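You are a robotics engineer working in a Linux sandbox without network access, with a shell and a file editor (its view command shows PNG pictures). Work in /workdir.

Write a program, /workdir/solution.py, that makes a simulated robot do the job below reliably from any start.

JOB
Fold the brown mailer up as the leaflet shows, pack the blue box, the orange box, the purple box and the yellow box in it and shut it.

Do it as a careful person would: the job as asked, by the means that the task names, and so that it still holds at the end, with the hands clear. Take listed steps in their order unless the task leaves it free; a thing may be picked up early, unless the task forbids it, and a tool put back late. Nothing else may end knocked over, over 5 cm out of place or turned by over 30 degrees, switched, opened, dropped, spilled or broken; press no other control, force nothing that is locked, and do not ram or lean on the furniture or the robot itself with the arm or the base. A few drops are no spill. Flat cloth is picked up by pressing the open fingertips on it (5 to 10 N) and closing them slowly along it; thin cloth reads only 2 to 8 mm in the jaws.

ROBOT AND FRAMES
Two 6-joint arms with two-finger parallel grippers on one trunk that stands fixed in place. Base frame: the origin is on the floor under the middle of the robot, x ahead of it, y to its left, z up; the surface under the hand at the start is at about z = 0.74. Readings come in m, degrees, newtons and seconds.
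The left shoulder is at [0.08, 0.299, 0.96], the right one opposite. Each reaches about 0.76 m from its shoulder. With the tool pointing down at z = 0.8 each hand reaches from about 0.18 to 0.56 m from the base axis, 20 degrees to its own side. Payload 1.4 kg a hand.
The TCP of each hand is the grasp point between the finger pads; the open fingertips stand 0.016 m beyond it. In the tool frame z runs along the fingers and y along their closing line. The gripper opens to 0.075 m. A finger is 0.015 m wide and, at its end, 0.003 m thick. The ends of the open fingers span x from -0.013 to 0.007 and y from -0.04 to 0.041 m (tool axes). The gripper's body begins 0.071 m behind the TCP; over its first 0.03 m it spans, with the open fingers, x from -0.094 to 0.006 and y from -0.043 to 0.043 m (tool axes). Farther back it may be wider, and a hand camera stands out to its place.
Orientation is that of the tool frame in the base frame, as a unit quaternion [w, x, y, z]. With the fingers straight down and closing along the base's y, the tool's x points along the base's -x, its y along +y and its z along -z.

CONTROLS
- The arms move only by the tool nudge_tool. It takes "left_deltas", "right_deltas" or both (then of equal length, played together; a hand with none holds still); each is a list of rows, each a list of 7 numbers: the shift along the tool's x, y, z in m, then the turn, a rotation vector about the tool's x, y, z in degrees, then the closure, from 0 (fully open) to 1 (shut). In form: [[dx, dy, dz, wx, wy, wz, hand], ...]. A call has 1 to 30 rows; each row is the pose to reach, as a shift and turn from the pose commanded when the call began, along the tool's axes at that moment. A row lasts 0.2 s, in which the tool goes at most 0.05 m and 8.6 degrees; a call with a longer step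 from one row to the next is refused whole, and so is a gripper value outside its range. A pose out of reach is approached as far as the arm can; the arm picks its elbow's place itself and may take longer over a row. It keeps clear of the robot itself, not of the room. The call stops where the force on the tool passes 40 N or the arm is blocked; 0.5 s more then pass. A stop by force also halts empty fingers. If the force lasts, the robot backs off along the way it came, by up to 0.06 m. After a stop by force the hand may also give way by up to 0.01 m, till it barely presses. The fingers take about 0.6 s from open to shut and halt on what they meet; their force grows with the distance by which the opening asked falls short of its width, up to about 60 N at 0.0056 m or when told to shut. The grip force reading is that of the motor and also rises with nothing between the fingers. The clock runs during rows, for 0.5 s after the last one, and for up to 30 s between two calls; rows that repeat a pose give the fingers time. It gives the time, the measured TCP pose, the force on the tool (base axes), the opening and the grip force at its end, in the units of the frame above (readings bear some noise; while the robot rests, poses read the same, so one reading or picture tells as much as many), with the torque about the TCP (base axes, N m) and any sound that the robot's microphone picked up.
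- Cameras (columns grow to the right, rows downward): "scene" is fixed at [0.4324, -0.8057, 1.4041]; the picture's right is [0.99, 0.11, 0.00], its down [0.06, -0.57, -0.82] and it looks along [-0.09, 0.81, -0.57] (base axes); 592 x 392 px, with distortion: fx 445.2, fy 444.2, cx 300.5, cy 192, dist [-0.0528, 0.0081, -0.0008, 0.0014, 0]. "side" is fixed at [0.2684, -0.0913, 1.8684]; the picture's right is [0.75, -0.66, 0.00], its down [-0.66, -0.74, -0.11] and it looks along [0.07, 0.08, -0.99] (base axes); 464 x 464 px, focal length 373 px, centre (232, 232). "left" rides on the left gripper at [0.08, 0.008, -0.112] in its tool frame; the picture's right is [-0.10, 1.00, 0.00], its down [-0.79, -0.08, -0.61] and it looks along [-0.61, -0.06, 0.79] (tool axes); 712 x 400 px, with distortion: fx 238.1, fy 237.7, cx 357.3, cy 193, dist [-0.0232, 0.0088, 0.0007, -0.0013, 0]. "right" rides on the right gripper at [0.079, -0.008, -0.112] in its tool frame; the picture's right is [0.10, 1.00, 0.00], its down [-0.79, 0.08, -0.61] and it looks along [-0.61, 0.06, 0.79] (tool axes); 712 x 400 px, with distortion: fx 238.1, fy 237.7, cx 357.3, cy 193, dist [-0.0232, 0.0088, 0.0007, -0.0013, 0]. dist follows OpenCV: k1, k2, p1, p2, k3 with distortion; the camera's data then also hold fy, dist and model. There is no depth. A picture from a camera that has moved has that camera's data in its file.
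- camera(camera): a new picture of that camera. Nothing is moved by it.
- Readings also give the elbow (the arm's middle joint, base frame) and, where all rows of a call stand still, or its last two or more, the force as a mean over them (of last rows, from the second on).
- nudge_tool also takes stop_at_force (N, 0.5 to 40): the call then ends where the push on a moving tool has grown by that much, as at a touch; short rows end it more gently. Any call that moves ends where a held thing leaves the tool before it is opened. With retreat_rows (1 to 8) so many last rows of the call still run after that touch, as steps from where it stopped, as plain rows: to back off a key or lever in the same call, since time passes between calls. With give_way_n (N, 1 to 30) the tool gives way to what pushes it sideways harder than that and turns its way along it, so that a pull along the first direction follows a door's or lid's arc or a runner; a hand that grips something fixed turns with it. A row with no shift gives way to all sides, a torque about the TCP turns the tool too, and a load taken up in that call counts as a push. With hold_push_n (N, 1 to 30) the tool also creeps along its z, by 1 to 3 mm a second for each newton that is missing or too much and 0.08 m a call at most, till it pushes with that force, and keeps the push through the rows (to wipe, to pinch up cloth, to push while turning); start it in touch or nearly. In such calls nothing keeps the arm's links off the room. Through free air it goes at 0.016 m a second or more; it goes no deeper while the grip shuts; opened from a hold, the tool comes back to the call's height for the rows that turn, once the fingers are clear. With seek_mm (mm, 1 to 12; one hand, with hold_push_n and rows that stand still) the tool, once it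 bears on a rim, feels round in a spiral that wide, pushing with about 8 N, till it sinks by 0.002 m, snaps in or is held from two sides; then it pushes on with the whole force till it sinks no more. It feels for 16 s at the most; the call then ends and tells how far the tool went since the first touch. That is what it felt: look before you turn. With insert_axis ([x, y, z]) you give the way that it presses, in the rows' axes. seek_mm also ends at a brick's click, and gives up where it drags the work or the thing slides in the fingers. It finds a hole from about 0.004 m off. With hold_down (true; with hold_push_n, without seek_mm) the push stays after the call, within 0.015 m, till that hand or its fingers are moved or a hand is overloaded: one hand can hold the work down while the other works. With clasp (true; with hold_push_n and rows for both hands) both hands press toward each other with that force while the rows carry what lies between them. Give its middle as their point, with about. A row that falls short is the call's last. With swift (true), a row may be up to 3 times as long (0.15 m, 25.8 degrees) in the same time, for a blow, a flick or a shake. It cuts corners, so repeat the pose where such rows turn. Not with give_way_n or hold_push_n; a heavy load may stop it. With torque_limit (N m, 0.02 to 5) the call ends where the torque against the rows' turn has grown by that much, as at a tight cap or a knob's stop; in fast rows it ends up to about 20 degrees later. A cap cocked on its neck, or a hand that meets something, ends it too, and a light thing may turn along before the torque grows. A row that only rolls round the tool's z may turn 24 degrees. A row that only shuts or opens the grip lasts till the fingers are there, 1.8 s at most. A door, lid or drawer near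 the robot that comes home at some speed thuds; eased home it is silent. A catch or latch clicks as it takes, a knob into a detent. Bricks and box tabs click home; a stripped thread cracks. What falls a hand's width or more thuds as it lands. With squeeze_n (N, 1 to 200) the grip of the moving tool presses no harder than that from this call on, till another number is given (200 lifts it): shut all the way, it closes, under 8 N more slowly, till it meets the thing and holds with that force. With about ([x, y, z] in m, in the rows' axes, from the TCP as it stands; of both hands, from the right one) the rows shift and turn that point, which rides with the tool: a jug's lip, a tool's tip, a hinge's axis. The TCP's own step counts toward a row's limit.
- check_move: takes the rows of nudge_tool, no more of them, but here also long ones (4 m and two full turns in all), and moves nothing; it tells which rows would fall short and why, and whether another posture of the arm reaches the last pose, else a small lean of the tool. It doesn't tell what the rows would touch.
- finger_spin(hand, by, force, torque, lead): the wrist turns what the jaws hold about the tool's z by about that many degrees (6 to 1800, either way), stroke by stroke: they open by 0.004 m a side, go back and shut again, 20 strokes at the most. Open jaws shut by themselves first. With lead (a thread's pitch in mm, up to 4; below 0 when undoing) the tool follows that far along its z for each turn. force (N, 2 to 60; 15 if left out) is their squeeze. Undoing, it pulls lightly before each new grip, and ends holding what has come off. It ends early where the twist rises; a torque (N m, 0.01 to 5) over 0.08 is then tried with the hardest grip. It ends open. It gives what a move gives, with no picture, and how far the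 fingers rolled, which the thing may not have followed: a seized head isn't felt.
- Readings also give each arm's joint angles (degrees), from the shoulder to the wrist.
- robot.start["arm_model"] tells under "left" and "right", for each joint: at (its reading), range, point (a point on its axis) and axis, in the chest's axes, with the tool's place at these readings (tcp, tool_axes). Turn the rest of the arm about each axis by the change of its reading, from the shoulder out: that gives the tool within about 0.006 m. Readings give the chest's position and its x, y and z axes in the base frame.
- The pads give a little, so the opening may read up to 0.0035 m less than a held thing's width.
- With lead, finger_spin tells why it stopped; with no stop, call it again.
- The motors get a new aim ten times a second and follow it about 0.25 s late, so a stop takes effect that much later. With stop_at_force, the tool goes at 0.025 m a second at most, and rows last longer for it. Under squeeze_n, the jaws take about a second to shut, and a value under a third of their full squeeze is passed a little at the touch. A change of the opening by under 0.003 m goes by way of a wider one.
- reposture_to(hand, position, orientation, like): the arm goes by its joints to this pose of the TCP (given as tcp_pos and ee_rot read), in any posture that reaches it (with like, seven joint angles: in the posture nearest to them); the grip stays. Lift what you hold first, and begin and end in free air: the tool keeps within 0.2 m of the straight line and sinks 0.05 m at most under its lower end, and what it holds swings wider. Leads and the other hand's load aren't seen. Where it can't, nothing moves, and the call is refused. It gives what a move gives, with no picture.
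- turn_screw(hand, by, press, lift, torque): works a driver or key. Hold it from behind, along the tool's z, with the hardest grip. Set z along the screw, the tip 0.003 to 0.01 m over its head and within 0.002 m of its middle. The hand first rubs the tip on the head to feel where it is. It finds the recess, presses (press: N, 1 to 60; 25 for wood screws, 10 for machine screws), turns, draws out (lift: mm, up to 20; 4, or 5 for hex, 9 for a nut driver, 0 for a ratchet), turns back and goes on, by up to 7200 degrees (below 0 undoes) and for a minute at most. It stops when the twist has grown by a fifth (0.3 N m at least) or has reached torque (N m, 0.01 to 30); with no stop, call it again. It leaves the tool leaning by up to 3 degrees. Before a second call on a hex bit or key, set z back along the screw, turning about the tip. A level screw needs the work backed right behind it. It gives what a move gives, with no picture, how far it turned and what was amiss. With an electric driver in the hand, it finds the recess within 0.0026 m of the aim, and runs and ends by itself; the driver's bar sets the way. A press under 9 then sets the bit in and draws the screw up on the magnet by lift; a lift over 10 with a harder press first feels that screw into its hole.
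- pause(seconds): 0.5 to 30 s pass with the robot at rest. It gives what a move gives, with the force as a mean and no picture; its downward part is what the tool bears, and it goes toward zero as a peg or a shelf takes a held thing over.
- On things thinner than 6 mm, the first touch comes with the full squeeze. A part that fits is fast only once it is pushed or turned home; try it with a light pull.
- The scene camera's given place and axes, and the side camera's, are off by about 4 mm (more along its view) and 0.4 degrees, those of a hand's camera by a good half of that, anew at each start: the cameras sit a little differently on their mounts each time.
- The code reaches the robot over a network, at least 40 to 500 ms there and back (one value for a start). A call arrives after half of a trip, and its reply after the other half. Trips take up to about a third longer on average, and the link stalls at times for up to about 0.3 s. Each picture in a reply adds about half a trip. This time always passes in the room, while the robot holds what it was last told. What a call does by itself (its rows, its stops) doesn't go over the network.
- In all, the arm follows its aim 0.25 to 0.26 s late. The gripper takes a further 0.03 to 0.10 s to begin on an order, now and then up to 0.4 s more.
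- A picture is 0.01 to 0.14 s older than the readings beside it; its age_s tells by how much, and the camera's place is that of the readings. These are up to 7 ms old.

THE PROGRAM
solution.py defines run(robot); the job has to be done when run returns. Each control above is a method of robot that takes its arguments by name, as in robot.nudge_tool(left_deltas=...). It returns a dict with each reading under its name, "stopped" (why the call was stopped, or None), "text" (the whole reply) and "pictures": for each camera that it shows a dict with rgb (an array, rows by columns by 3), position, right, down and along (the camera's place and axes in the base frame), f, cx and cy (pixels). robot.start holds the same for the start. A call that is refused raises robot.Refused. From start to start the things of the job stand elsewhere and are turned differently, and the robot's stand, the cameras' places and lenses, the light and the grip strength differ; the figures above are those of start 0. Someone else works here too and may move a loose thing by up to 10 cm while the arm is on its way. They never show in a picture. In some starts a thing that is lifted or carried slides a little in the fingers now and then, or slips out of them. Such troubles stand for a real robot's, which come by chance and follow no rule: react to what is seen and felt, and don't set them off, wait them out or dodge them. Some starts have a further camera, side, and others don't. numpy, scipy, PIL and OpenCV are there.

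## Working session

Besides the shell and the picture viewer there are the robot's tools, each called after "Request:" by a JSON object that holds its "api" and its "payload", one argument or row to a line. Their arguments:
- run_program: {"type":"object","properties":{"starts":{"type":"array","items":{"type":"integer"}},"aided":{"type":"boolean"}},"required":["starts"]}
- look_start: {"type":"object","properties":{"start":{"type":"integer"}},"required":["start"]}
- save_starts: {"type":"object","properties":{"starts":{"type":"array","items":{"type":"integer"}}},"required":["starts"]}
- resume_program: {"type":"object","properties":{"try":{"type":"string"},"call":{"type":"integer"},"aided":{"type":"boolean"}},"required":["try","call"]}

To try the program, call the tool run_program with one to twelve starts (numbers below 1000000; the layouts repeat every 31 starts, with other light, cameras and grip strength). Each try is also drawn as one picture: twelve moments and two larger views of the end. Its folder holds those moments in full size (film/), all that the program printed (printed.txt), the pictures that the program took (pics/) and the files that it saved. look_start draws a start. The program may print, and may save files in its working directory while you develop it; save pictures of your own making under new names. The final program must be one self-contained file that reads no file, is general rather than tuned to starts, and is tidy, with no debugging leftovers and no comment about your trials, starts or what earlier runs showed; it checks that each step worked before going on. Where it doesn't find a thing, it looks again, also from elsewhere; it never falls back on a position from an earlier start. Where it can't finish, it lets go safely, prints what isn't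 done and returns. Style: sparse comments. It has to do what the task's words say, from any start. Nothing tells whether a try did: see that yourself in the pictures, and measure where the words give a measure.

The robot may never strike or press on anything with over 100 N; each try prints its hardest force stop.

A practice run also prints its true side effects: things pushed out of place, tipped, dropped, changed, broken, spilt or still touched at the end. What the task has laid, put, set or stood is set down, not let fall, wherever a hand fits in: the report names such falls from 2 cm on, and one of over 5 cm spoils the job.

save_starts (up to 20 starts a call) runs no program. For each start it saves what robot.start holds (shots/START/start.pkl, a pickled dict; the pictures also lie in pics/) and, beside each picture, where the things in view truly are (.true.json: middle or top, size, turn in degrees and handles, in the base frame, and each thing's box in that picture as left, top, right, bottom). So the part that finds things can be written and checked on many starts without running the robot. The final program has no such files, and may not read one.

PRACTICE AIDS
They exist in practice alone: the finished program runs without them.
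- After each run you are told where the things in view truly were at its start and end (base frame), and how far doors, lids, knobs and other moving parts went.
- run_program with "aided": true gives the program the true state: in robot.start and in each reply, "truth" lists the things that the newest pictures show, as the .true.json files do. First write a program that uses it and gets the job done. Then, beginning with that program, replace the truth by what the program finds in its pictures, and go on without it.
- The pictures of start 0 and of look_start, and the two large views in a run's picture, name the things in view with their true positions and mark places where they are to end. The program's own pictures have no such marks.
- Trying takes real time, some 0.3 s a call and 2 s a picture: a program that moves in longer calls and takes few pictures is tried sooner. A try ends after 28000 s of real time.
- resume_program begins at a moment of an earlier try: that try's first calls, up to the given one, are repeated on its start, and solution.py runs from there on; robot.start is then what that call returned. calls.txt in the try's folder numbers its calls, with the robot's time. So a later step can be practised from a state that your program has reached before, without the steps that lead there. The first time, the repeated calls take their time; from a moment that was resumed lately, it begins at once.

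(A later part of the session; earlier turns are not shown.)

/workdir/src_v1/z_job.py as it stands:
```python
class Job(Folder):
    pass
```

```bash
cd /workdir; ls; wc -l src/*.py; cat src/a_head.py src/e_rig.py
```

```text
all
ang.py
blk.py
build.py
dry.py
ev.py
exp
fit0.py
fit1.py
fit2.py
fit3.py
fit4.py
fl
fm
full.txt
geo.py
lg
lib.py
mont.py
pics
rect.py
runs
sh.py
shots
solution.py
src
src_v1
start0
t1.py
t10.py
t11.py
t12.py
t2.py
t3.py
t4.py
t5.py
t6.py
t7.py
t8.py
t9.py
t_loc.py
t_top.py
v
   56 src/a_head.py
   61 src/b_chain.py
   49 src/base0.py
  107 src/c_model.py
  405 src/d_vision.py
  106 src/dev.py
  206 src/e_rig.py
  287 src/f_fold.py
  209 src/g_carry.py
   29 src/kin0.py
  190 src/z_job.py
 1705 total
"""Folds a roll-end mailer from its flat blank, packs four boxes in it and shuts it."""
import re

import cv2
import numpy as np
from scipy.ndimage import map_coordinates
from scipy.optimize import minimize
from scipy.spatial.distance import cdist
from scipy.spatial.transform import Rotation

TABLE = 0.74
X, Y, Z = np.eye(3)
MM = 0.001


class Failed(Exception):
    pass


def vec(*v):
    return np.array(v if len(v) > 1 else v[0], float)


def unit(v):
    v = np.asarray(v, float)
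    return v / (np.linalg.norm(v, axis=-1, keepdims=True) + 1e-12)


def cross(a, b):
    return a[..., [1, 2, 0]] * b[..., [2, 0, 1]] - a[..., [2, 0, 1]] * b[..., [1, 2, 0]]


def expm(w):
    return cv2.Rodrigues(np.asarray(w, float))[0]


def logm(R):
    return Rotation.from_matrix(R).as_rotvec()


def turn(axis, degrees):
    return expm(np.radians(degrees) * axis)


def sin(degrees):
    return np.sin(np.radians(degrees))


def cos(degrees):
    return np.cos(np.radians(degrees))


def wrap(degrees, period=360):
    return (degrees + period / 2) % period - period / 2


# ---------------------------------------------------------------- moving

OPEN = 75.0
SIDE_NAME = {-1: "left", 1: "right"}


class Pose:
    """Place of the fingertips' middle, the tool's axes, the opening in mm and the push that the tool exerts."""

    def __init__(self, p, R, gap=0.0, push=np.zeros(6)):
        self.p, self.R, self.gap, self.push = p, R, gap, push

    def toward(self, other, share):
        return Pose(self.p + share * (other.p - self.p), self.R @ expm(share * logm(self.R.T @ other.R)),
                    self.gap + share * (other.gap - self.gap), self.push + share * (other.push - self.push))

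    def shifted(self, by):
        return Pose(self.p + by, self.R, self.gap)

    def turned(self, point, axis, degrees):
        R = turn(axis, degrees)
        return Pose(point + R @ (self.p - point), R @ self.R, self.gap)

    def opened(self, gap):
        return Pose(self.p, self.R, gap)


def attitude(camera, lean=0.0, tilt=0.0):
    """Fingers down, the camera at a bearing; the hand leans toward it and tilts to the left of it."""
    return turn(Z, camera) @ turn(X, -tilt) @ turn(Y, lean) @ np.diag([1.0, -1, -1])


def above(s, x, y, height, camera=-90.0, lean=0.0, tilt=0.0, gap=OPEN):
    """A pose over the table, written for the right side and mirrored by s; y counts outward."""
    return Pose(vec(x, -s * y, TABLE + height), attitude(s * (camera - 90), lean, s * tilt), gap)


class Arm:
    def __init__(self, name, belief, reply):
        self.name, self.belief, self.chain = name, belief, belief.chains[name]
        self.read(reply)
        self.adopt()

    def read(self, reply):
        self.q = np.radians(reply[self.name + "_joint angles"])[self.chain.used]
        self.gap = reply[self.name + "_finger_gap"] / MM
        self.force = vec(reply[self.name + "_contact_force"])

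    def adopt(self):
        """Takes the present pose as the commanded one."""
        self.aim, self.sent, self.way = self.q, self.q, np.zeros(6)
        self.goal = self.pose()

    def slack(self):
        return np.clip((self.sent - self.q) / DRAG * 1.5, -1, 1)

    def pose(self):
        lag = self.sent - self.q
        flex = SAG * STIFFNESS * (lag - np.clip(lag, -DRAG, DRAG))
        q = self.q + self.belief.joint_error(self.name, self.q) - PLAY * self.slack() - flex
        p, R = self.chain.fk(q)[:2]
        return Pose(p + self.belief.offset(self.name, R), R, self.gap)

    def solve(self, pose, seed):
        error = self.belief.joint_error(self.name, seed)
        low, high = self.chain.low + np.radians([2, 2, 28, 2, 2, 2]), self.chain.high - np.radians([2, 2, 6, 2, 2, 2])
        q, miss = self.chain.ik(pose.p - self.belief.offset(self.name, pose.R), pose.R, seed + error,
                                low + error, high + error)
        return q - error, miss

    def compliance(self):
        p, _, axes, points = self.chain.fk(self.aim)
        J = cross(axes, p - points)
        return J.T * (1 / STIFFNESS + SAG) @ J

    def lead(self, push):
        """Joint offsets that make the push, short of the lag at which the arm counts as blocked."""
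        if not push.any():
            return 0
        lag = np.linalg.norm(self.compliance() @ push[:3]) / MM
        return self.chain.yielding(self.aim, push) / max(1, lag / (42 + 3.2 * np.linalg.norm(push[:3])))

    def rows_between(self, a, b, step, swing):
        give = self.compliance() @ (b.push - a.push)[:3]
        return (max(np.linalg.norm(b.p - a.p) / MM / step, np.degrees(np.linalg.norm(logm(a.R.T @ b.R))) / swing)
                + np.linalg.norm(give) / 0.012)

    def rows(self, poses):
        """Rows for nudge_tool that lead each joint by as much as friction and push hold it back."""
        p0, R0 = p, R = self.chain.fk(self.sent)[:2]
        rows, self.miss = [], 0
        for pose in poses:
            q, miss = self.solve(pose, self.aim)
            self.miss = max(self.miss, miss)
            self.way = np.clip(self.way + (q - self.aim) / np.radians(0.2), -1, 1)
            self.aim, self.goal = q, pose
            wanted = q + (DRAG + PLAY) * self.way + self.lead(pose.push)
            p1, R1 = self.chain.fk(wanted)[:2]
            length = max(np.linalg.norm(p1 - p) / 0.046, np.linalg.norm(logm(R.T @ R1)) / 0.145, 1)
            self.sent = self.sent + (wanted - self.sent) / length
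            p, R = self.chain.fk(self.sent)[:2]
            row = np.r_[R0.T @ (p - R @ TIP - p0 + R0 @ TIP), np.degrees(logm(R0.T @ R)),
                        np.clip(1 - pose.gap / OPEN, 0, 1)]
            rows.append([float(value) for value in row])
        return rows


class Rig:
    """The two arms and the cameras. Side -1 is the left, +1 the right."""

    def __init__(self, robot):
        self.robot = robot
        start = robot.start
        self.belief = Belief({hand: Chain(start["arm_model"][hand], vec(start["chest position"]),
                                          start["chest axes"]) for hand in HANDS})
        self.arm = {s: Arm(name, self.belief, start) for s, name in SIDE_NAME.items()}
        self.fixed = [name for name in ("scene", "side") if name in start["pictures"]]
        self.heard = ""

    def view(self, name, picture=None):
        name = SIDE_NAME.get(name, name)
        picture = picture or self.robot.camera(camera=name)["pictures"][name]
        for arm in self.arm.values():
            if arm.name == name:
                return View(name, picture, arm.q, arm.slack())
        return View(name, picture)

    def views(self, *names):
        views = [self.view(name) for name in names]
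        for view in views:
            self.belief.seat(view)
        return views

    def look(self, *names):
        return self.belief.absorb(self.views(*names))

    def plan(self, ways, step, swing):
        paths = {s: [self.arm[s].goal] for s in ways}
        for i in range(max(map(len, ways.values()))):
            legs = {s: (paths[s][-1], way[min(i, len(way) - 1)]) for s, way in ways.items()}
            count = int(max(self.arm[s].rows_between(*legs[s], step, swing) for s in legs)) + 1
            for s, (a, b) in legs.items():
                paths[s] += [a.toward(b, (k + 1) / count) for k in range(count)]
        return {s: path[1:] for s, path in paths.items()}

    def move(self, ways, step=30.0, swing=6.0, wait=0, **options):
        """Leads the hands together through their poses, by up to step mm and swing degrees a row."""
        paths = {s: path + path[-1:] * wait for s, path in self.plan(ways, step, swing).items()}
        slips = 0
        while any(paths.values()):
            rows = {SIDE_NAME[s] + "_deltas": self.arm[s].rows(path[:30]) for s, path in paths.items()}
            reply = self.robot.nudge_tool(**rows, **options)
            self.heard += reply["text"]
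            for arm in self.arm.values():
                arm.read(reply)
            if not (reply["stopped"] or "as far as the arm can" in reply["text"]):
                paths = {s: path[30:] for s, path in paths.items()}
                continue
            slip = re.search(r"stopped in row (\d+).*left the tool", reply["text"])
            row = int(slip[1]) - 1 if slip else 0
            rest = {s: paths[s][row:] if s in paths else [arm.goal] for s, arm in self.arm.items()}
            for arm in self.arm.values():
                arm.adopt()
            slips += 1
            if not slip or slips > 4:
                raise Failed(reply["stopped"] or "a pose was out of reach")
            paths = self.plan(rest, step, swing)

    def go(self, s, *poses, **options):
        self.move({s: poses}, **options)

    def trace(self, s, poses, limit, step=10.0):
        """Follows poses under load, adding to each push what the lag at the last one showed missing."""
        arm, extra = self.arm[s], np.zeros(6)
        for pose in poses:
            self.go(s, Pose(pose.p, pose.R, pose.gap, pose.push + extra), step=step)
            extra[:3] += 0.7 * np.linalg.solve(arm.compliance() + 0.002 * np.eye(3), pose.p - arm.pose().p)
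            extra *= min(1, limit / (np.linalg.norm(extra) + 1e-9))

    def both(self, way, **options):
        self.move({s: way(s) for s in self.arm}, **options)

    def at(self, s, u, v, w, camera, lean=0.0, tilt=0.0, gap=0.0, finger=0, push=(0, 0, 0)):
        """A pose in the mailer's frame (mm, degrees), written for the right side and mirrored by s.

        With finger 1 the point is the tip of the finger that a positive tilt lowers, with -1 the other's."""
        x, y, yaw = self.belief["pose"]
        frame = expm(Z * yaw)
        R = frame @ attitude(90 + s * (camera - 90), lean, s * tilt)
        lever, force = -R[:, 1] * s * finger * gap / 2 * MM, frame @ (vec(push) * [s, 1, 1])
        return Pose(vec(x, y, TABLE) + frame @ vec(s * u, v, w) * MM - lever, R, gap,
                    np.r_[force, cross(lever, force)])

    def crease(self, name):
        shape, i = self.belief.shape(), INDEX[name]
        return shape.place(i, PIVOT[i]), shape.direct(i, AXIS[i])

    def local(self, p):
        x, y, yaw = self.belief["pose"]
        return expm(Z * yaw).T @ (p - vec(x, y, TABLE)) / MM

    def fingertip(self, s, finger=1):
        pose = self.arm[s].pose()
        return self.local(pose.p - s * finger * pose.R[:, 1] * pose.gap / 2 * MM) * [s, 1, 1]
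```

```bash
cd /workdir; cat src/f_fold.py
```

```text
# ---------------------------------------------------------------- folding moves

class Folder(Rig):
    """The single folds. Each one bends its crease well past the angle wanted, since the card springs back."""

    def hold(self, seconds):
        self.robot.pause(seconds=seconds)

    def hover(self, s):
        return self.at(s, 185, -25, 110, -70, 15, 0, 50)

    def inset(self):
        """How far toward the lid the hands must work for their cameras to clear the chest."""
        return np.clip((0.362 - self.belief["pose"][0]) / MM, 0, 36)

    def pin(self, s, u, v, hand, force=18):
        def at(w, down=0):
            return self.at(s, u, v, w, *hand, push=(0, 0, -down))
        self.go(s, at(85), at(14))
        self.go(s, at(3), at(6, force / 2), step=4)
        self.go(s, at(6, force))

    def unpin(self, s):
        goal = self.arm[s].goal
        self.go(s, goal.shifted(0 * Z), goal.shifted(0.08 * Z), step=15)

    def prise(self, s):
        """Lifts an inner wall by friction on its edge, so that it stays ajar, and works a fingertip under it."""
        def at(u, w, inward=0, up=0, tilt=8, lean=24):
            return self.at(s, u, self.inset(), w, -90, lean, tilt, 40, 1, push=(-inward, 0, up))
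        for _ in range(6):
            self.go(s, at(227, 12))
            self.go(s, at(226, 7), at(226, 1), at(226, 1.5, 0, -3), at(218, 1.5, 5, -3), step=4)
            edge = self.fingertip(s)[0]
            self.go(s, at(edge, 4, 6), at(edge - 2, 20, 6.5, 0.5, 2), at(edge - 8, 33, 8.5, -2, -2), step=7, wait=10)
            self.go(s, at(edge - 1, 15, 4), at(edge, 11), at(226, 11), step=6)
            self.go(s, at(226, 1.5, 0, -3), at(edge, 1.5, 4, -3), step=4)
            self.go(s, at(edge - 1, 1.5, 3.5, -3, 35, 17), at(edge - 2, 2, 3, -2, 62, 10), swing=4)
            self.go(s, at(198, 2, 3, -1.5, 62, 10), step=4)
            u, _, w = self.fingertip(s)
            if u < edge - 8 and w < 8:
                return self.go(s, at(u, 3, 0, 0, 62, 10))
            self.go(s, at(227, 15, 0, 0, 62, 10))
        raise Failed("an inner wall would not come off the table")

    def raise_inner(self, s):
        """Bends an inner wall up at its outer crease, to serve as a handle."""
        def at(u, w, inward=0, up=0, tilt=55):
            return self.at(s, u, self.inset(), w, -90, 10, tilt, 32, 1, push=(-inward, 0, up))
        self.go(s, at(230, 70, tilt=10))
        self.pin(-s, -40, self.inset(), (-90, 12, 10), 18)
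        self.prise(s)
        self.unpin(-s)
        self.pin(-s, -121, self.inset(), (-90, 10, 29), 12)
        self.go(s, *[at(*point) for point in ((196, 12, 2, 3, 62), (187, 19, 2, 3, 60), (177, 26, 3, 3), (166, 29, 4, 2),
                                              (155, 28, 4.5, 1))], step=6)
        self.hold(3)
        self.go(s, at(175, 25), at(215, 20), at(230, 70, tilt=20), step=15)
        self.unpin(-s)

    def handle(self, s, lean, gap=0, w=22):
        return self.at(s, 159 + gap / 5, 0.4 * lean - 3 + self.inset() * lean / 38, w, -90, lean, 0, gap)

    def take_handles(self, lean):
        self.both(lambda s: [self.handle(s, lean, 70), self.handle(s, lean)], wait=3)

    def rock(self, name, *stages, wait=0):
        """Tips the held blank over a crease. A stage is an angle and a shift ahead and up."""
        point, axis = self.crease(name)
        lean = -5 if name == "front" else 35
        self.both(lambda s: [self.handle(s, lean).turned(point, axis, -angle).shifted(vec(ahead, 0, up) * MM)
                             for angle, ahead, up in stages], wait=wait)

    def break_walls(self):
        """Lets the table bend the front and back walls far enough for a finger to get under them."""
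        ahead = (0.465 - self.belief["pose"][0]) / MM
        self.both(lambda s: [self.handle(s, 0, 70, 80)])
        self.take_handles(-5)
        self.rock("front", (0, 0, 15), (30, ahead / 2, 45), (35, ahead, 40), (35, ahead, 0), (55, ahead, 0),
                  (72, ahead, 0), wait=3)
        self.rock("front", (60, ahead, 30), (30, ahead / 2, 30), (0, 0, 15), (0, 0, 0))
        self.both(lambda s: [self.handle(s, -5, 70)])
        self.take_handles(35)
        self.rock("back", (30, -15, 0), (56, -30, 0), (30, -15, 0), (0, 0, 0))
        self.both(lambda s: [self.handle(s, 35, 70), self.handle(s, 25, 70, 85)])

    def pin_base(self, s, u=35):
        self.pin(s, u, -3, (-90, 27, 8, 30), 16)

    def brace(self, s, u=50):
        """Pins the floor and leans the fingers on the front wall, so that it can't tip inward."""
        self.pin(s, u, -20, (-65, 19, 4), 16)
        self.go(s, self.at(s, u, -20, 6, -65, 29, 4, push=(0, 0, -16)))

    def carry(self, x):
        """Lifts the mailer by its handles and sets it down square, x ahead of the robot."""
        self.both(lambda s: [self.handle(s, 30, 70, 80)])
        self.take_handles(30)
        held = {s: arm.pose().opened(0) for s, arm in self.arm.items()}
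        origin, skew = vec(*self.belief["pose"][:2], 0), self.skew()
        moved = {s: pose.turned(origin, Z, -skew).shifted(x * X - origin) for s, pose in held.items()}
        self.both(lambda s: [held[s].shifted(0.012 * Z), moved[s].shifted(0.012 * Z), moved[s]], step=6, swing=2)
        self.both(lambda s: [moved[s].opened(30)], wait=2)
        self.belief.x[:3] = x, 0, -np.pi / 2
        self.both(lambda s: [self.handle(s, 30, 70), self.handle(s, 30, 70, 80)])

    def skew(self):
        return wrap(np.degrees(self.belief["pose"][2]) + 90)

    def behind_lid(self, angle, u=64, force=0):
        radius = np.interp(angle, [50, 90, 135, 145], [176, 150, 70, 46])
        return self.at(-1, u, HALF_DEPTH + radius * cos(angle), 2 + radius * sin(angle), -90,
                       np.interp(angle, [15, 70], [25, 0]), np.interp(angle, [50, 125, 150], [60, 55, 28]),
                       push=(0, -force * sin(angle), force * cos(angle)))

    def lift_lid(self):
        """The right hand holds the blank down while the left one gets under the flap and sweeps the lid up."""
        at = self.behind_lid
        self.pin(1, 45, -12, (0, 16, 0, 30), 16)
        self.go(-1, self.at(-1, 180, 100, 100, -90, 20, 45), at(12, 150), at(4, 130), at(4))
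        self.go(-1, *[at(angle, force=1.5) for angle in range(12, 83, 10)], at(60), at(35), at(35, 185), step=20)
        self.unpin(1)

    def fold_back(self):
        at = self.behind_lid
        self.pin(1, 139, -20, (-90, 18, 30), 16)
        self.go(-1, at(34, 185), at(34))
        self.go(-1, *[at(angle, force=1.5) for angle in range(40, 121, 10)], step=15)
        self.go(-1, at(135, force=3), at(145, force=8), step=10)
        self.go(-1, at(152, force=15), at(160, force=21), step=3)
        self.hold(10)
        self.go(-1, *[at(angle) for angle in range(145, 59, -10)], at(60, 185), step=15)

    def ease_lid(self, s=-1):
        """Tips the upright lid back a little, to make room for the wrists."""
        def at(u, v):
            return self.at(s, u, v, 135, -90, 25, 10)
        self.go(s, self.hover(s), at(150, -20), at(70, -10), at(70, 84), at(70, 20), self.hover(s), step=20)

    def fold_front(self):
        def at(angle, force=0, clear=0):
            v, w = (-55 * cos(angle), 55 * sin(angle) - 14) if angle < 90 else (-42 * cos(angle), 42 * sin(angle))
            return self.at(-1, 30, v - HALF_DEPTH - 2 - clear, max(10, 2 + w), 0, 38,
                           np.interp(angle, [30, 120], [-20, -5]), push=(0, force * sin(angle), force * cos(angle)))
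        self.unpin(1)
        self.pin(1, 50, 23, (-90, 36, 12), 18)
        self.go(-1, self.at(-1, 90, -130, 70, 0, 35, -20), at(28, 0, 22))
        self.go(-1, at(28, 1), *[at(angle, 6) for angle in (50, 70, 90, 110, 130, 140)], step=9)
        self.go(-1, at(150, 12), at(155, 18), at(162, 24), step=3)
        self.hold(10)
        self.go(-1, at(140), *[at(angle, 0, 8) for angle in (120, 100, 80, 60)],
                self.at(-1, 60, -110, 85, 0, 35, -20), step=15)

    def nudge_front(self, start, end, force):
        def at(v, w=38, push=0):
            return self.at(-1, 80, v, w, 0, 38, -8, push=(0, push, 0))
        self.go(-1, at(start, 90), at(start))
        self.go(-1, at(end, push=force), at(start), step=8)
        self.go(-1, at(start, 90))

    def fold_ear(self, s, name):
        def at(angle, force=0, up=0, out=0):
            side = 1 if name == "back ear" else -1
            radius = np.interp(angle, [-60, 0, 60], [40, 40, 36] if side > 0 else [46, 36, 36])
            hand = (-90, np.interp(angle, [10, 45, 80], [-3, 14, 42]), np.interp(angle, [-45, -10, 20, 60], [38, 31, 32, 39])) if side > 0 else (
                0, 42, np.interp(angle, [-60, 0, 40, 110], [-18, -30, -25, -7]))
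            return self.at(s, 100 + radius * cos(angle) + 5 * sin(angle) + out,
                           side * (57 - radius * sin(angle) + 5 * cos(angle)),
                           np.interp(angle, [0, 90], [20 + 2 * side, 27]) + up, *hand,
                           push=(-force * sin(angle), -side * force * cos(angle), 0))
        self.go(s, at(0, 0, 65, 35), at(-70, 0, 55, 35), at(-70, 0, 5, 8), at(-65))
        self.go(s, at(-45), at(-20, 0.5), *[at(angle, 1.5) for angle in range(0, 141, 20)], step=10)
        self.hold(5)
        self.go(s, at(110), at(80), at(55), at(50, 0, 60, 25), step=15)

    def square_walls(self):
        """Pushes the front and back walls upright again, till their ears stand on the floor."""
        at = self.behind_lid
        self.go(-1, at(66, 185), at(66), at(80), at(98, force=1), at(80), at(68), at(68, 185), step=20)
        self.go(-1, self.hover(-1))
        self.nudge_front(-88, -60, 3)

    def raise_outer(self, s):
        def at(angle, gap=0, force=0, up=0):
            return self.at(s, HALF_WIDTH + 55 * cos(angle) + 1, 6, 22 + 55 * sin(angle) + up, -90, 35, 0, gap,
                           push=(-force * sin(angle), 0, force * cos(angle)))
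        self.go(s, self.handle(s, 35, 70, 80), self.handle(s, 35, 70))
        self.go(s, at(0), wait=3)
        self.go(s, *[at(angle, 0, 2.5) for angle in range(15, 91, 15)], step=8)
        self.hold(3)
        self.go(s, at(65), at(45))
        self.go(s, at(45, 50), at(45, 50, up=50))

    def roll_side(self, s):
        """One finger rolls the inner wall over the ears while the other backs the outer wall; then they pinch."""
        def at(u, w, gap=0, tilt=0, out=0, up=0):
            return self.at(s, u, 4, w, -90, 36, tilt, gap, -1, push=(out, 0, up))
        self.go(s, at(175, 115, 50, 10), at(170, 75, 50, 22))
        self.go(s, *[at(u, w, 50, 22, out, up) for u, w, out, up in (
            (140, 76, -1, 0), (110, 88, -2, 0), (85, 84, -2, -1), (70, 70, -1.5, -3), (65, 58, 0, -5), (66, 45, 1, -4))],
            step=8, wait=3)
        self.go(s, at(73, 33, 42, 14, 1, -4), at(82, 28, 28, 0, 0, -3), step=8)
        self.go(s, at(100, 28), wait=4)
        self.go(s, at(100, 28), wait=4, squeeze_n=7)
        self.go(s, at(100, 24, 0, 0, 3, -14), step=2, wait=2)
        self.go(s, at(100, 18))
        self.go(s, at(85, 18, 30), at(85, 85, 30), squeeze_n=200)

    def press_side(self, s):
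        """Presses on the rolled wall; tells how many of its tabs clicked home."""
        def at(w, force=0):
            return self.at(s, 98, 0, w, -25, 25, push=(0, 0, -force))
        self.go(s, at(85), at(68))
        self.go(s, at(58), at(60, 10), step=4)
        self.go(s, at(60, 26), wait=5)
        self.go(s, at(60), at(85))

    def fold_wing(self, s, gap=14):
        """One finger rolls the wing round to the lid's inside; the other ends behind the lid and backs it."""
        def at(angle, gap=60, force=0, radius=36):
            return self.at(s, 96 + radius * cos(angle), HALF_DEPTH - radius * sin(angle) + 5 * max(cos(angle), 0), 110,
                           0, 58, 0, gap, -1, push=(-force * sin(angle), -force * cos(angle), 0))
        self.go(s, self.at(s, 185, 40, 115, 0, 45, 0, 60), at(-25, radius=85), at(-35))
        self.go(s, *[at(angle, force=2.5) for angle in range(-20, 141, 20)], at(145, 34, 2), step=8)
        self.go(s, self.at(s, 66, HALF_DEPTH - 3, 110, 0, 58, 0, gap), wait=5)
        self.go(s, at(140, 40), at(110), at(80), at(70, radius=60), self.at(s, 185, 20, 115, 0, 45, 0, 60), step=15)

    def pin_floor(self, s):
        self.pin(s, 24, -6, (-90, 30, 3, 30), 17)

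    def pin_wall(self, s):
        def at(w, down=0, u=100):
            return self.at(s, u, 0, w, -90, 15, 34, push=(0, 0, -down))
        self.go(s, at(100, u=150), at(70))
        self.go(s, at(60), at(62, 10), step=4)
        self.go(s, at(62, 20))

    def fold_flap(self, s, start=0):
        """Holds the flap and swings the lid back under it, which also opens the way for packing."""
        flap, lid = self.crease("flap"), self.crease("lid")

        def at(angle, back=0, gap=0, out=0):
            return self.at(s, 42, HALF_DEPTH, 186 + out, 0, 30, 0, gap).turned(*flap, angle).turned(*lid, -back)
        self.go(s, self.at(s, 160, 30, 235, 0, 30, 0, 60), at(start, 0, 60, 48), at(start, 0, 60))
        self.go(s, at(start), wait=3)
        self.go(s, at(22, 2), at(45, 5), at(70, 20), at(95, 40), at(115, 55), at(132, 62), step=10)
        self.hold(5)
        self.go(s, at(100, 45), at(70, 30), step=10)
        self.go(s, at(70, 30, 40), at(70, 30, 40, 45))

    def on_lid(self, s, rise, tilt, gap, force=0, radius=85, clear=2):
        """The rear fingertip on the lid's outside, the other one ahead of it over the flap."""
        return self.at(s, 15, HALF_DEPTH - radius * cos(rise) + clear * sin(rise),
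                       HEIGHT + 1.5 + radius * sin(rise) + clear * cos(rise), 0, 20, -tilt, gap, 1,
                       push=(0, -force * sin(rise), -force * cos(rise)))

    def on_flap(self, s, rise, bend, tilt, force=0, radius=30, clear=2):
        """The front fingertip on the flap's outside, pushing toward the lid's hinge."""
        v = LID * cos(rise) + radius * cos(rise - bend) - clear * sin(rise - bend)
        w = LID * sin(rise) + radius * sin(rise - bend) + clear * cos(rise - bend)
        return self.at(s, 15, HALF_DEPTH - v, HEIGHT + 1.5 + w, 0, 20, -tilt, 39, -1,
                       push=force * unit([0, v, -w]) - min(force, 1.5) * Z)

    def lower_lid(self, s):
        def at(rise, force=0, radius=88, clear=2):
            return self.on_lid(s, rise, np.interp(rise, [55, 116], [0, 18]), OPEN, force, radius, clear)
        rise = self.lid_rise()
        self.go(s, self.at(s, 160, 30, 220, 0, 25, 0, OPEN), at(rise, clear=35).shifted(0.07 * Z), at(rise, 0, 95, 35))
        self.go(s, at(100, 0, 90, 16), at(85, 1, 90, 8), *[at(rise, 1.5) for rise in (70, 55, 40, 25)], step=10)
        self.go(s, at(40), at(55), at(65), at(65).shifted(0.04 * Z), step=12)

    def lid_rise(self):
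        return 180 - self.belief.angle("back") - self.belief.angle("lid")

    def tuck_flap(self, s):
        self.go(s, self.on_flap(s, 68, 70, 0).shifted(0.03 * Z), self.on_flap(s, 68, 70, 0))
        self.go(s, *[self.on_flap(s, *stage) for stage in (
            (55, 70, 0), (44, 72, 6, 1), (38, 85, 12, 2), (35, 100, 18, 3.5), (34, 115, 23, 4.2), (27, 115, 30, 4.2),
            (19, 114, 37, 4.2))], step=4, swing=3)

    def press_lid(self, s):
        def at(rise, tilt, gap, force):
            return self.on_lid(s, rise, tilt, gap, force, 78)
        self.go(s, at(18, 28, 55, 2), at(16, 0, 55, 2), at(10, 0, 55, 4), at(4, 0, 55, 5), at(2, 0, 55, 7),
                step=5, swing=4)
        self.hold(8)
        self.go(s, at(2, 0, OPEN, 0), at(2, 0, OPEN, 0).shifted(0.09 * Z), step=10)
```

```bash
cd /workdir; cat src/g_carry.py src/z_job.py
```

```text
# ---------------------------------------------------------------- handling the boxes

CHEST = vec(-0.08, -0.44, 0.80), vec(0.168, 0.44, 0.85)
GRIP_DEPTH = 14 * MM
SQUEEZE = 35
MIDDLE = vec(0, 48, 0) * MM
# Inward corners of the blank's outline, each with the way to a free spot beside it.
FRONT_NOOK, BACK_NOOK = (162, -64, 16, -16), (162, 64, 16, 16)
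WING_NOOK, FLAP_NOOK = (116, 116, 22, 9), (95, 219, 18, 16)
NOOK_PAIRS = [(WING_NOOK, WING_NOOK), (WING_NOOK, FRONT_NOOK), (FRONT_NOOK, WING_NOOK), (FLAP_NOOK, FRONT_NOOK),
              (FRONT_NOOK, FLAP_NOOK), (BACK_NOOK, FRONT_NOOK), (FRONT_NOOK, BACK_NOOK)]
PARKING = [(0.365, 0.45), (0.485, 0.45), (0.40, 0.52), (0.50, 0.51), (0.31, 0.50)]
SURVEY = [(0.33, 0.42, 0.25, -90, 0), (0.40, 0.17, 0.27, -90, 15), (0.30, 0.27, 0.22, -90, -6)]


def hand_points(pose):
    """Points on the fingers, the rail that they run on, the camera and the wrist."""
    fingers = [(x, k * (pose.gap / 2 + back), -d) for d in (0, 12, 24, 36, 60) for k in (-1, 1)
               for x in (7, 0, -8 - 0.66 * d) for back in (0, 3 + 0.28 * d)]
    rail = [(x, y, z) for x in (-94, -44, 6) for y in (-43, 0, 43) for z in (-87, -101)]
    camera = [(x, y, z) for x in (50, 100) for y in (-20, 20) for z in (-115, -141)]
    wrist = [(x, y, -215) for x in (-78, -10) for y in (-34, 34)]
    return vec(fingers + rail + camera + wrist) * MM @ pose.R.T + pose.p


def distance(points, low, high):
    return np.linalg.norm(np.maximum(0, np.maximum(low - points, points - high)), axis=1).min()


def box_centre(name, place):
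    return vec(place[0], place[1], TABLE + BOXES[name][0][2] / 2 * MM)


class Packer(Folder):
    def __init__(self, robot):
        super().__init__(robot)
        self.boxes = {}

    def feasible(self, s, *poses):
        """Whether the arm can go straight through these poses, clear of the table and its own chest."""
        arm, q = self.arm[s], self.arm[s].aim
        for pose in [poses[0]] + [a.toward(b, k / 4) for a, b in zip(poses, poses[1:]) for k in range(1, 5)]:
            points = hand_points(pose)
            if distance(points, *CHEST) < 0.033 or points[:, 2].min() < TABLE + min(0.001, pose.p[2] - TABLE - 0.007):
                return False
            q, miss = arm.solve(pose, q)
            if miss > 0.001:
                return False
        return True

    def clearance(self, points, skip=None):
        return min([distance((points - box_centre(name, place)) @ turn(Z, place[2]),
                             *np.outer([-0.5, 0.5], BOXES[name][0]) * MM)
                    for name, place in self.boxes.items() if name != skip], default=1)

    def grasps(self, s, name):
        """Pairs of approach and grasp, the most upright first."""
        (length, width, height), place = BOXES[name][0], self.boxes[name]
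        options = [(abs(lean) + 2 * abs(skew) + 2.5 * abs(tilt) + 35 * (way % 2) + 200 * abs(along), way, lean, skew,
                    tilt, along) for way in range(4) for lean in (0, 12, 24, 35, 45, 51, -12, -24, -35)
                   for skew in (0, -12, 12, -24, 24) for tilt in (0, -10, 10, -20, 20) for along in (0, -0.25, 0.25)
                   if way % 2 == 0 or (length < OPEN - 10 and not (skew or along))]
        for _, way, lean, skew, tilt, along in sorted(options):
            R = attitude(place[2] + 90 * way + skew, lean, tilt)
            p = box_centre(name, place) + turn(Z, place[2]) @ vec(along * length * MM, 0, height / 2 * MM - GRIP_DEPTH)
            gap = OPEN if way % 2 else min(OPEN, width + 20 + 0.6 * abs(skew) + 0.4 * abs(tilt))
            grasp = Pose(p + R[:, 2] * [0.006, 0.006, 0], R, gap)
            approach = grasp.shifted(0.05 * Z - R[:, 2] * [0.03, 0.03, 0])
            if self.clearance(hand_points(grasp), name) > 0.004 and self.feasible(s, grasp, approach):
                yield approach, grasp

    def settle(self, s, pose, **options):
        """Goes to a pose in free air and makes up for where the soft joints come to rest."""
        self.go(s, pose, **options)
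        error = self.arm[s].pose().p - pose.p
        return np.clip(-error, -0.01, 0.01)

    def holds(self, s, name):
        return self.arm[s].gap > BOXES[name][0][1] - 6

    def spot(self, names, views):
        """Updates the places of the boxes that these pictures show; gives the names of the others."""
        found = {name: find_box(name, views, self.belief.shape()) for name in names}
        self.boxes.update({name: place for name, place in found.items() if place is not None})
        return [name for name in names if found[name] is None]

    def search(self, name):
        for stand in SURVEY:
            self.both(lambda s: [above(s, *stand)])
            if not self.spot([name], self.views(-1, 1, *self.fixed)):
                return
        raise Failed(f"the {name} box is nowhere to be seen")

    def aside(self, s):
        return above(s, 0.37, 0.34, 0.13)

    def rake(self, s, name):
        """Draws a box that no grasp reaches toward the middle of the arm's range."""
        size, centre = vec(BOXES[name][0]) * MM, box_centre(name, self.boxes[name])
        way = unit((vec(0.42, -0.3 * s, 0) - centre) * [1, 1, 0])
        behind = 0.5 / abs(way @ turn(Z, self.boxes[name][2]) / size).max()
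        bearing = np.degrees(np.arctan2(centre[1] + 0.3 * s, centre[0] - 0.06))
        hands = [attitude(180, lean) for lean in (-15, -30, -45)] + [
            attitude(bearing - 90 * s, 0, -s * tilt) for tilt in (30, 50, 60, 68)]
        for margin, R in [(margin, R) for margin in (0.018, 0.008, -0.005) for R in hands]:
            start = Pose(centre - (behind + margin) * way + (size[2] / 2 - GRIP_DEPTH * R[2, 2] ** 2) * Z, R, 0,
                         np.r_[-2 * Z, 0, 0, 0])
            end = Pose(start.p + 0.08 * way, R, 0, start.push)
            if self.feasible(s, start.shifted(0.03 * Z), start, end):
                self.go(s, end.shifted(0.05 * Z), start.shifted(0.03 * Z))
                return self.go(s, start, end, end.shifted(0.05 * Z), step=8)

    def pick(self, name):
        """Grips a box where a last look shows it; gives the side of the hand."""
        for _ in range(6):
            before = self.boxes[name]
            s = 1 if before[1] < 0 else -1
            self.go(s, self.aside(s))
            approach, grasp = next(self.grasps(s, name), (None, None))
            if grasp:
                self.go(s, approach)
            else:
                self.rake(s, name)
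            if not grasp or self.spot([name], self.views(s)):
                self.search(name)
                continue
            shift = box_centre(name, self.boxes[name]) - box_centre(name, before)
            twist = wrap(self.boxes[name][2] - before[2], 180)
            if np.linalg.norm(shift) > 0.015 or abs(twist) > 12:
                continue
            grasp = grasp.turned(box_centre(name, before), Z, twist).shifted(shift)
            grasp = grasp.shifted(self.settle(s, grasp.shifted(0.03 * Z), step=10))
            self.go(s, grasp.shifted(0.028 * Z), grasp, step=8)
            self.go(s, grasp.opened(0), wait=4, squeeze_n=SQUEEZE)
            if self.holds(s, name):
                self.boxes[name][2] += wrap(np.degrees(np.arctan2(*grasp.R[1::-1, 1])) - self.boxes[name][2], 90)
                return s
            self.go(s, grasp, grasp, approach, squeeze_n=200)
        raise Failed(f"the {name} box could not be gripped")

    def set_down(self, s, pose, play):
        pose = pose.shifted(self.settle(s, pose.shifted(0.012 * Z), step=10))
        self.go(s, pose.shifted(-0.002 * Z), step=4)
        pose = pose.opened(min(OPEN, self.arm[s].gap + play))
        self.go(s, pose, wait=2, squeeze_n=200)
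        self.go(s, pose.shifted(0.075 * Z), step=10)

    def park(self, name):
        """Sets a box down at the side, out of the way of the folding."""
        s = self.pick(name)
        held, centre = self.arm[s].pose().opened(0), box_centre(name, self.boxes[name])
        spots = [vec(x, -s * y, centre[2]) for x, y in PARKING]
        for spot in [spot for spot in spots if self.clearance(spot[None], name) > 0.058]:
            for yaw in (0, 180, 30, -30, 150, -150, 60, -60, 120, -120, 90, -90):
                down = held.turned(centre, Z, wrap(yaw - self.boxes[name][2])).shifted(spot - centre)
                way = [held.shifted(0.045 * Z), down.shifted(0.045 * Z)]
                if self.clearance(hand_points(down), name) > 0.015 and self.feasible(s, way[0].toward(way[1], 0.1),
                                                                                    way[1], down):
                    self.go(s, *way, step=18)
                    if self.holds(s, name):
                        self.set_down(s, down, 14)
                        self.boxes[name] = vec(*spot[:2], yaw)
                    return self.go(s, self.aside(s), squeeze_n=200)
        raise Failed(f"there is no room to set the {name} box aside")

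    def poke(self, s, points):
        """Poses that lead the shut fingertips along points on the table. A slight lean would ride up on card."""
        for camera, lean, tilt in ((-90, 0, 0), (-50, 32, 0), (-60, 42, 0), (-60, 54, 0), (0, 0, 0), (0, 0, 14)):
            R = attitude(s * (camera - 90), lean, s * tilt)
            poses = [Pose(point - R[:, 0] * 0.003 * (lean > 0), R) for point in points]
            if self.feasible(s, poses[0].shifted(0.04 * Z), *poses, poses[-1].shifted(0.04 * Z)):
                return poses

    def cage(self, shift, twist, nearest):
        """Ways for the two hands to enter opposite nooks of the blank's outline and take it along."""
        shape = self.belief.shape()
        middle = shape.place(0, MIDDLE)
        for k, pair in [(k, pair) for pair in NOOK_PAIRS for k in (1, -1)]:
            tracks = {}
            for s, (u, v, du, dv) in zip((-1, 1), pair):
                entry, nook = (shape.place(0, vec(k * s * (u + out * du), v + out * dv, 0) * MM) for out in (1, 0))
                tracks[s] = vec([entry] + [middle + share * shift + turn(Z, share * twist) @ (nook - middle)
                                           for share in (0, 0.2, 0.4, 0.6, 0.8, 0.95, 1)])
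            if (tracks[-1] - tracks[1])[:, 1].min() > 0.08 and min(t[:, 0].min() for t in tracks.values()) > nearest:
                ways = {s: self.poke(s, track) for s, track in tracks.items()}
                if all(ways.values()) and min(cdist(hand_points(a), hand_points(b)).min()
                                              for a, b in zip(*ways.values())) > 0.07:
                    return ways

    def drag(self, ways):
        def at(s, i, clasp=3.0, pull=0 * X):
            inward = unit((ways[-s][i].p - ways[s][i].p) * [1, 1, 0])
            return Pose(ways[s][i].p, ways[s][i].R, 0, np.r_[pull + clasp * inward - 4.5 * Z, 0, 0, 0])
        self.both(lambda s: [ways[s][0].shifted(0.05 * Z), ways[s][0].shifted(0.012 * Z)])
        self.both(lambda s: [ways[s][0], at(s, 0, 0)], step=4)
        self.both(lambda s: [at(s, 1, 2, 3.5 * unit(ways[s][1].p - ways[s][0].p))], step=4)
        seat = {s: arm.pose().p - ways[s][1].p for s, arm in self.arm.items()}
        spread = {s: (seat[s] - seat[-s]) / 2 for s in seat}
        pull = {s: 3 * unit(way[2].p - way[1].p) for s, way in ways.items()}
        for i in (2, 3, 4, 5, 6, 7, 7):
            self.both(lambda s: [at(s, i, pull=pull[s])], step=8)
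            for s, arm in self.arm.items():
                pull[s] = np.clip(pull[s] + 130 * (ways[s][i].p + spread[s] - arm.pose().p) * [1, 1, 0], -6, 6)
        reached = {s: arm.pose().opened(0) for s, arm in self.arm.items()}
        away = {s: 0.01 * unit(reached[s].p - reached[-s].p) for s in reached}
        self.both(lambda s: [reached[s], reached[s].shifted(away[s] + 0.008 * Z), reached[s].shifted(away[s] + 0.05 * Z)],
                  step=10)


# ---------------------------------------------------------------- the job

CALIBRATION = [(0.37, 0.13, 0.12, -80, 0, 10), (0.41, 0.11, 0.08, 0, 25), (0.42, 0.11, 0.08, 45, 18, -18),
               (0.39, 0.09, 0.06, -80, 10, 42), (0.41, 0.13, 0.07, -45, 30)]


class Job(Packer):
    def find_blank(self, views):
        pose, score = locate_blank(views)
        self.belief.reset(self.belief.part["pose"], pose, [0.012, 0.012, 0.06])
        return self.belief.absorb(views)

    def follow_blank(self, views):
        """Fits the flat blank where it was; finds it anew if it has been moved."""
        x, P = self.belief.x.copy(), self.belief.P.copy()
        if self.belief.absorb(views) < 0.45:
            self.belief.x, self.belief.P = x, P
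            self.find_blank(views + self.views(*[name for name in self.fixed if name not in [v.name for v in views]]))

    def survey(self):
        """Finds everything; the blank's outline, seen from many postures, also calibrates arms and cameras."""
        pairs, gaps = [], []
        for stand in SURVEY:
            self.both(lambda s: [above(s, *stand)])
            pairs.append(self.views(-1, 1, *([] if pairs else self.fixed)))
            gaps.append([arm.gap for arm in self.arm.values()])
        for i in (0, 1):
            self.belief.see_fingers([views[i] for views in pairs], [gap[i] for gap in gaps])
        self.find_blank(pairs[0])
        for views in pairs[1:]:
            self.follow_blank(views)
        wide, close = sum(pairs, []), []
        for stand in CALIBRATION:
            self.both(lambda s: [above(s, *stand, gap=0)])
            close += self.views(-1, 1)
            self.follow_blank(close[-2:])
        for view in wide + close:
            self.belief.seat(view)
        self.leaflet = find_leaflet([view for view in wide + close if view.name in HANDS])
        for name in self.spot(BOXES, wide):
            self.search(name)

    def make_room(self):
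        for name in sorted(BOXES, key=lambda name: -abs(self.boxes[name][1])):
            for _ in range(4):
                if abs(self.boxes[name][1]) > 0.42 and 0.3 < self.boxes[name][0] < 0.51:
                    break
                self.both(lambda s: [self.aside(s)])
                self.park(name)

    def square_blank(self):
        """Slides the blank in front of the robot, lid away, short of the leaflet."""
        far = min(self.leaflet[abs(self.leaflet[:, 1]) < 0.09, 0], default=1)
        goal = vec(np.clip(far - 0.275, 0.32, 0.392) + MIDDLE[1], 0, 0)
        nearest = min(0.3, 0.04 + self.belief.shape().place(EDGE_OWNER, EDGE_POINT)[:, 0].min())
        for _ in range(10):
            self.both(lambda s: [above(s, 0.37, 0.2, 0.15, -75, 5)])
            self.find_blank(self.views(-1, 1, *self.fixed))
            shift = (goal - self.belief.shape().place(0, MIDDLE)) * [1, 1, 0]
            if abs(shift[0]) < 0.007 and abs(shift[1]) < 0.015 and abs(self.skew()) < 3:
                return
            twist = -self.skew()
            if abs(twist) > 45:
                shift[0] += min(0, far - 0.25 - goal[0])
                twist -= 20 * np.sign(twist)
            tries = (self.cage(a * shift, b * twist, nearest) for b in np.linspace(1, 0, 11) for a in (1, 0.5))
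            ways = next(filter(None, tries), None)
            if not ways:
                break
            self.drag(ways)
        raise Failed("the blank would not slide into place")

    def observe(self, *creases):
        """Takes a new look at the mailer; gives the angles of these creases, whatever was expected of them."""
        self.both(lambda s: [self.hover(s)])
        belief, views = self.belief, self.views(-1, 1, *self.fixed)
        silhouette, fits = Silhouette(views, belief), []
        belief.loosen(8, 3)
        x, P = belief.x, belief.P
        for moved in (False, True):
            belief.x, belief.P = x.copy(), P.copy()
            if moved:
                silhouette.relocate()
            for name in creases:
                silhouette.gauge(name)
            fits.append((belief.absorb(views), moved, belief.x, belief.P))
            if fits[-1][0] > 0.65:
                break
        self.agreement, _, belief.x, belief.P = max(fits)
        return [belief.angle(name) for name in creases]

    def expect(self, spread, angles):
        for name, angle in angles.items():
            self.belief.expect(name, angle, spread)

    def make_handles(self):
        for s in (1, -1):
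            self.raise_inner(s)
            self.expect(8, {("top", s): 47})
            self.expect(4, {("inner", s): 8})
            if self.observe(("top", s))[0] < 25:
                raise Failed("no handle")

    def raise_walls(self):
        self.break_walls()
        self.expect(5, {"front": 33, "back": 15, ("top", 1): 56, ("top", -1): 56})
        self.expect(2, {("inner", 1): 9, ("inner", -1): 9})
        if min(self.observe("front", "back")) < 8:
            raise Failed("rock")
        self.lift_lid()
        self.expect(8, {"back": 43})
        if self.observe("back")[0] < 30:
            raise Failed("lift")
        if self.belief["pose"][0] < 0.385:
            self.carry(0.395)
            self.observe()
        self.fold_back()
        self.ease_lid()
        self.expect(5, {"back": 84, ("back ear", 1): -44, ("back ear", -1): -44, ("top", 1): 50})
        self.expect(2, {"lid": 0})
        self.unpin(1)
        if self.observe("back")[0] < 70:
            raise Failed("back")
        self.carry(0.418)
        self.observe()
        self.fold_front()
        self.unpin(1)
        self.expect(5, {"front": 96, "back": 84, ("front ear", 1): -43, ("front ear", -1): -43})
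        if self.observe("front")[0] < 75:
            raise Failed("front")

    def fold_ears(self):
        self.carry(0.402)
        self.observe()
        for s in (1, -1):
            self.brace(-s)
            for name in ("back ear", "front ear"):
                self.fold_ear(s, name)
                self.expect(5, {(name, s): 86})
            self.unpin(-s)
            self.expect(5, {"front": 84, "back": 85})
            if min(self.observe(("front ear", s), ("back ear", s))) < 55:
                raise Failed("ears")
        self.pin_base(1)
        self.square_walls()
        self.unpin(1)
        self.expect(3, {"front": 92, "back": 92})
        self.observe()

    def roll_sides(self):
        for s in (-1, 1):
            self.pin_base(-s, 40)
            self.raise_outer(s)
            self.heard = ""
            self.roll_side(s)
            if self.heard.count("click") < 2:
                self.press_side(s)
            self.unpin(-s)
            self.expect(1, {("outer", s): 89.6, ("top", s): 82, ("inner", s): 98,
                            ("front ear", s): 90, ("back ear", s): 90})
            self.expect(2, {"front": 91, "back": 90})
            self.observe()
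            if "click" not in self.heard:
                raise Failed("a side wall did not click home")

    def fold_lid(self):
        for s in (1, -1):
            self.pin_floor(-s)
            self.fold_wing(s)
            self.unpin(-s)
            self.expect(5, {("wing", s): 90})
            self.expect(3, {"lid": 0})
            self.observe()
        self.pin_wall(1)
        self.fold_flap(-1)
        self.unpin(1)
        self.expect(6, {"lid": -20, "flap": 68})
        self.expect(3, {"back": 84})
        self.observe()

    def shut(self):
        self.pin_wall(1)
        self.lower_lid(-1)
        self.tuck_flap(-1)
        self.press_lid(-1)
        self.unpin(1)
        self.expect(3, {"lid": 90, "back": 90, "flap": 89})
        self.observe()
```

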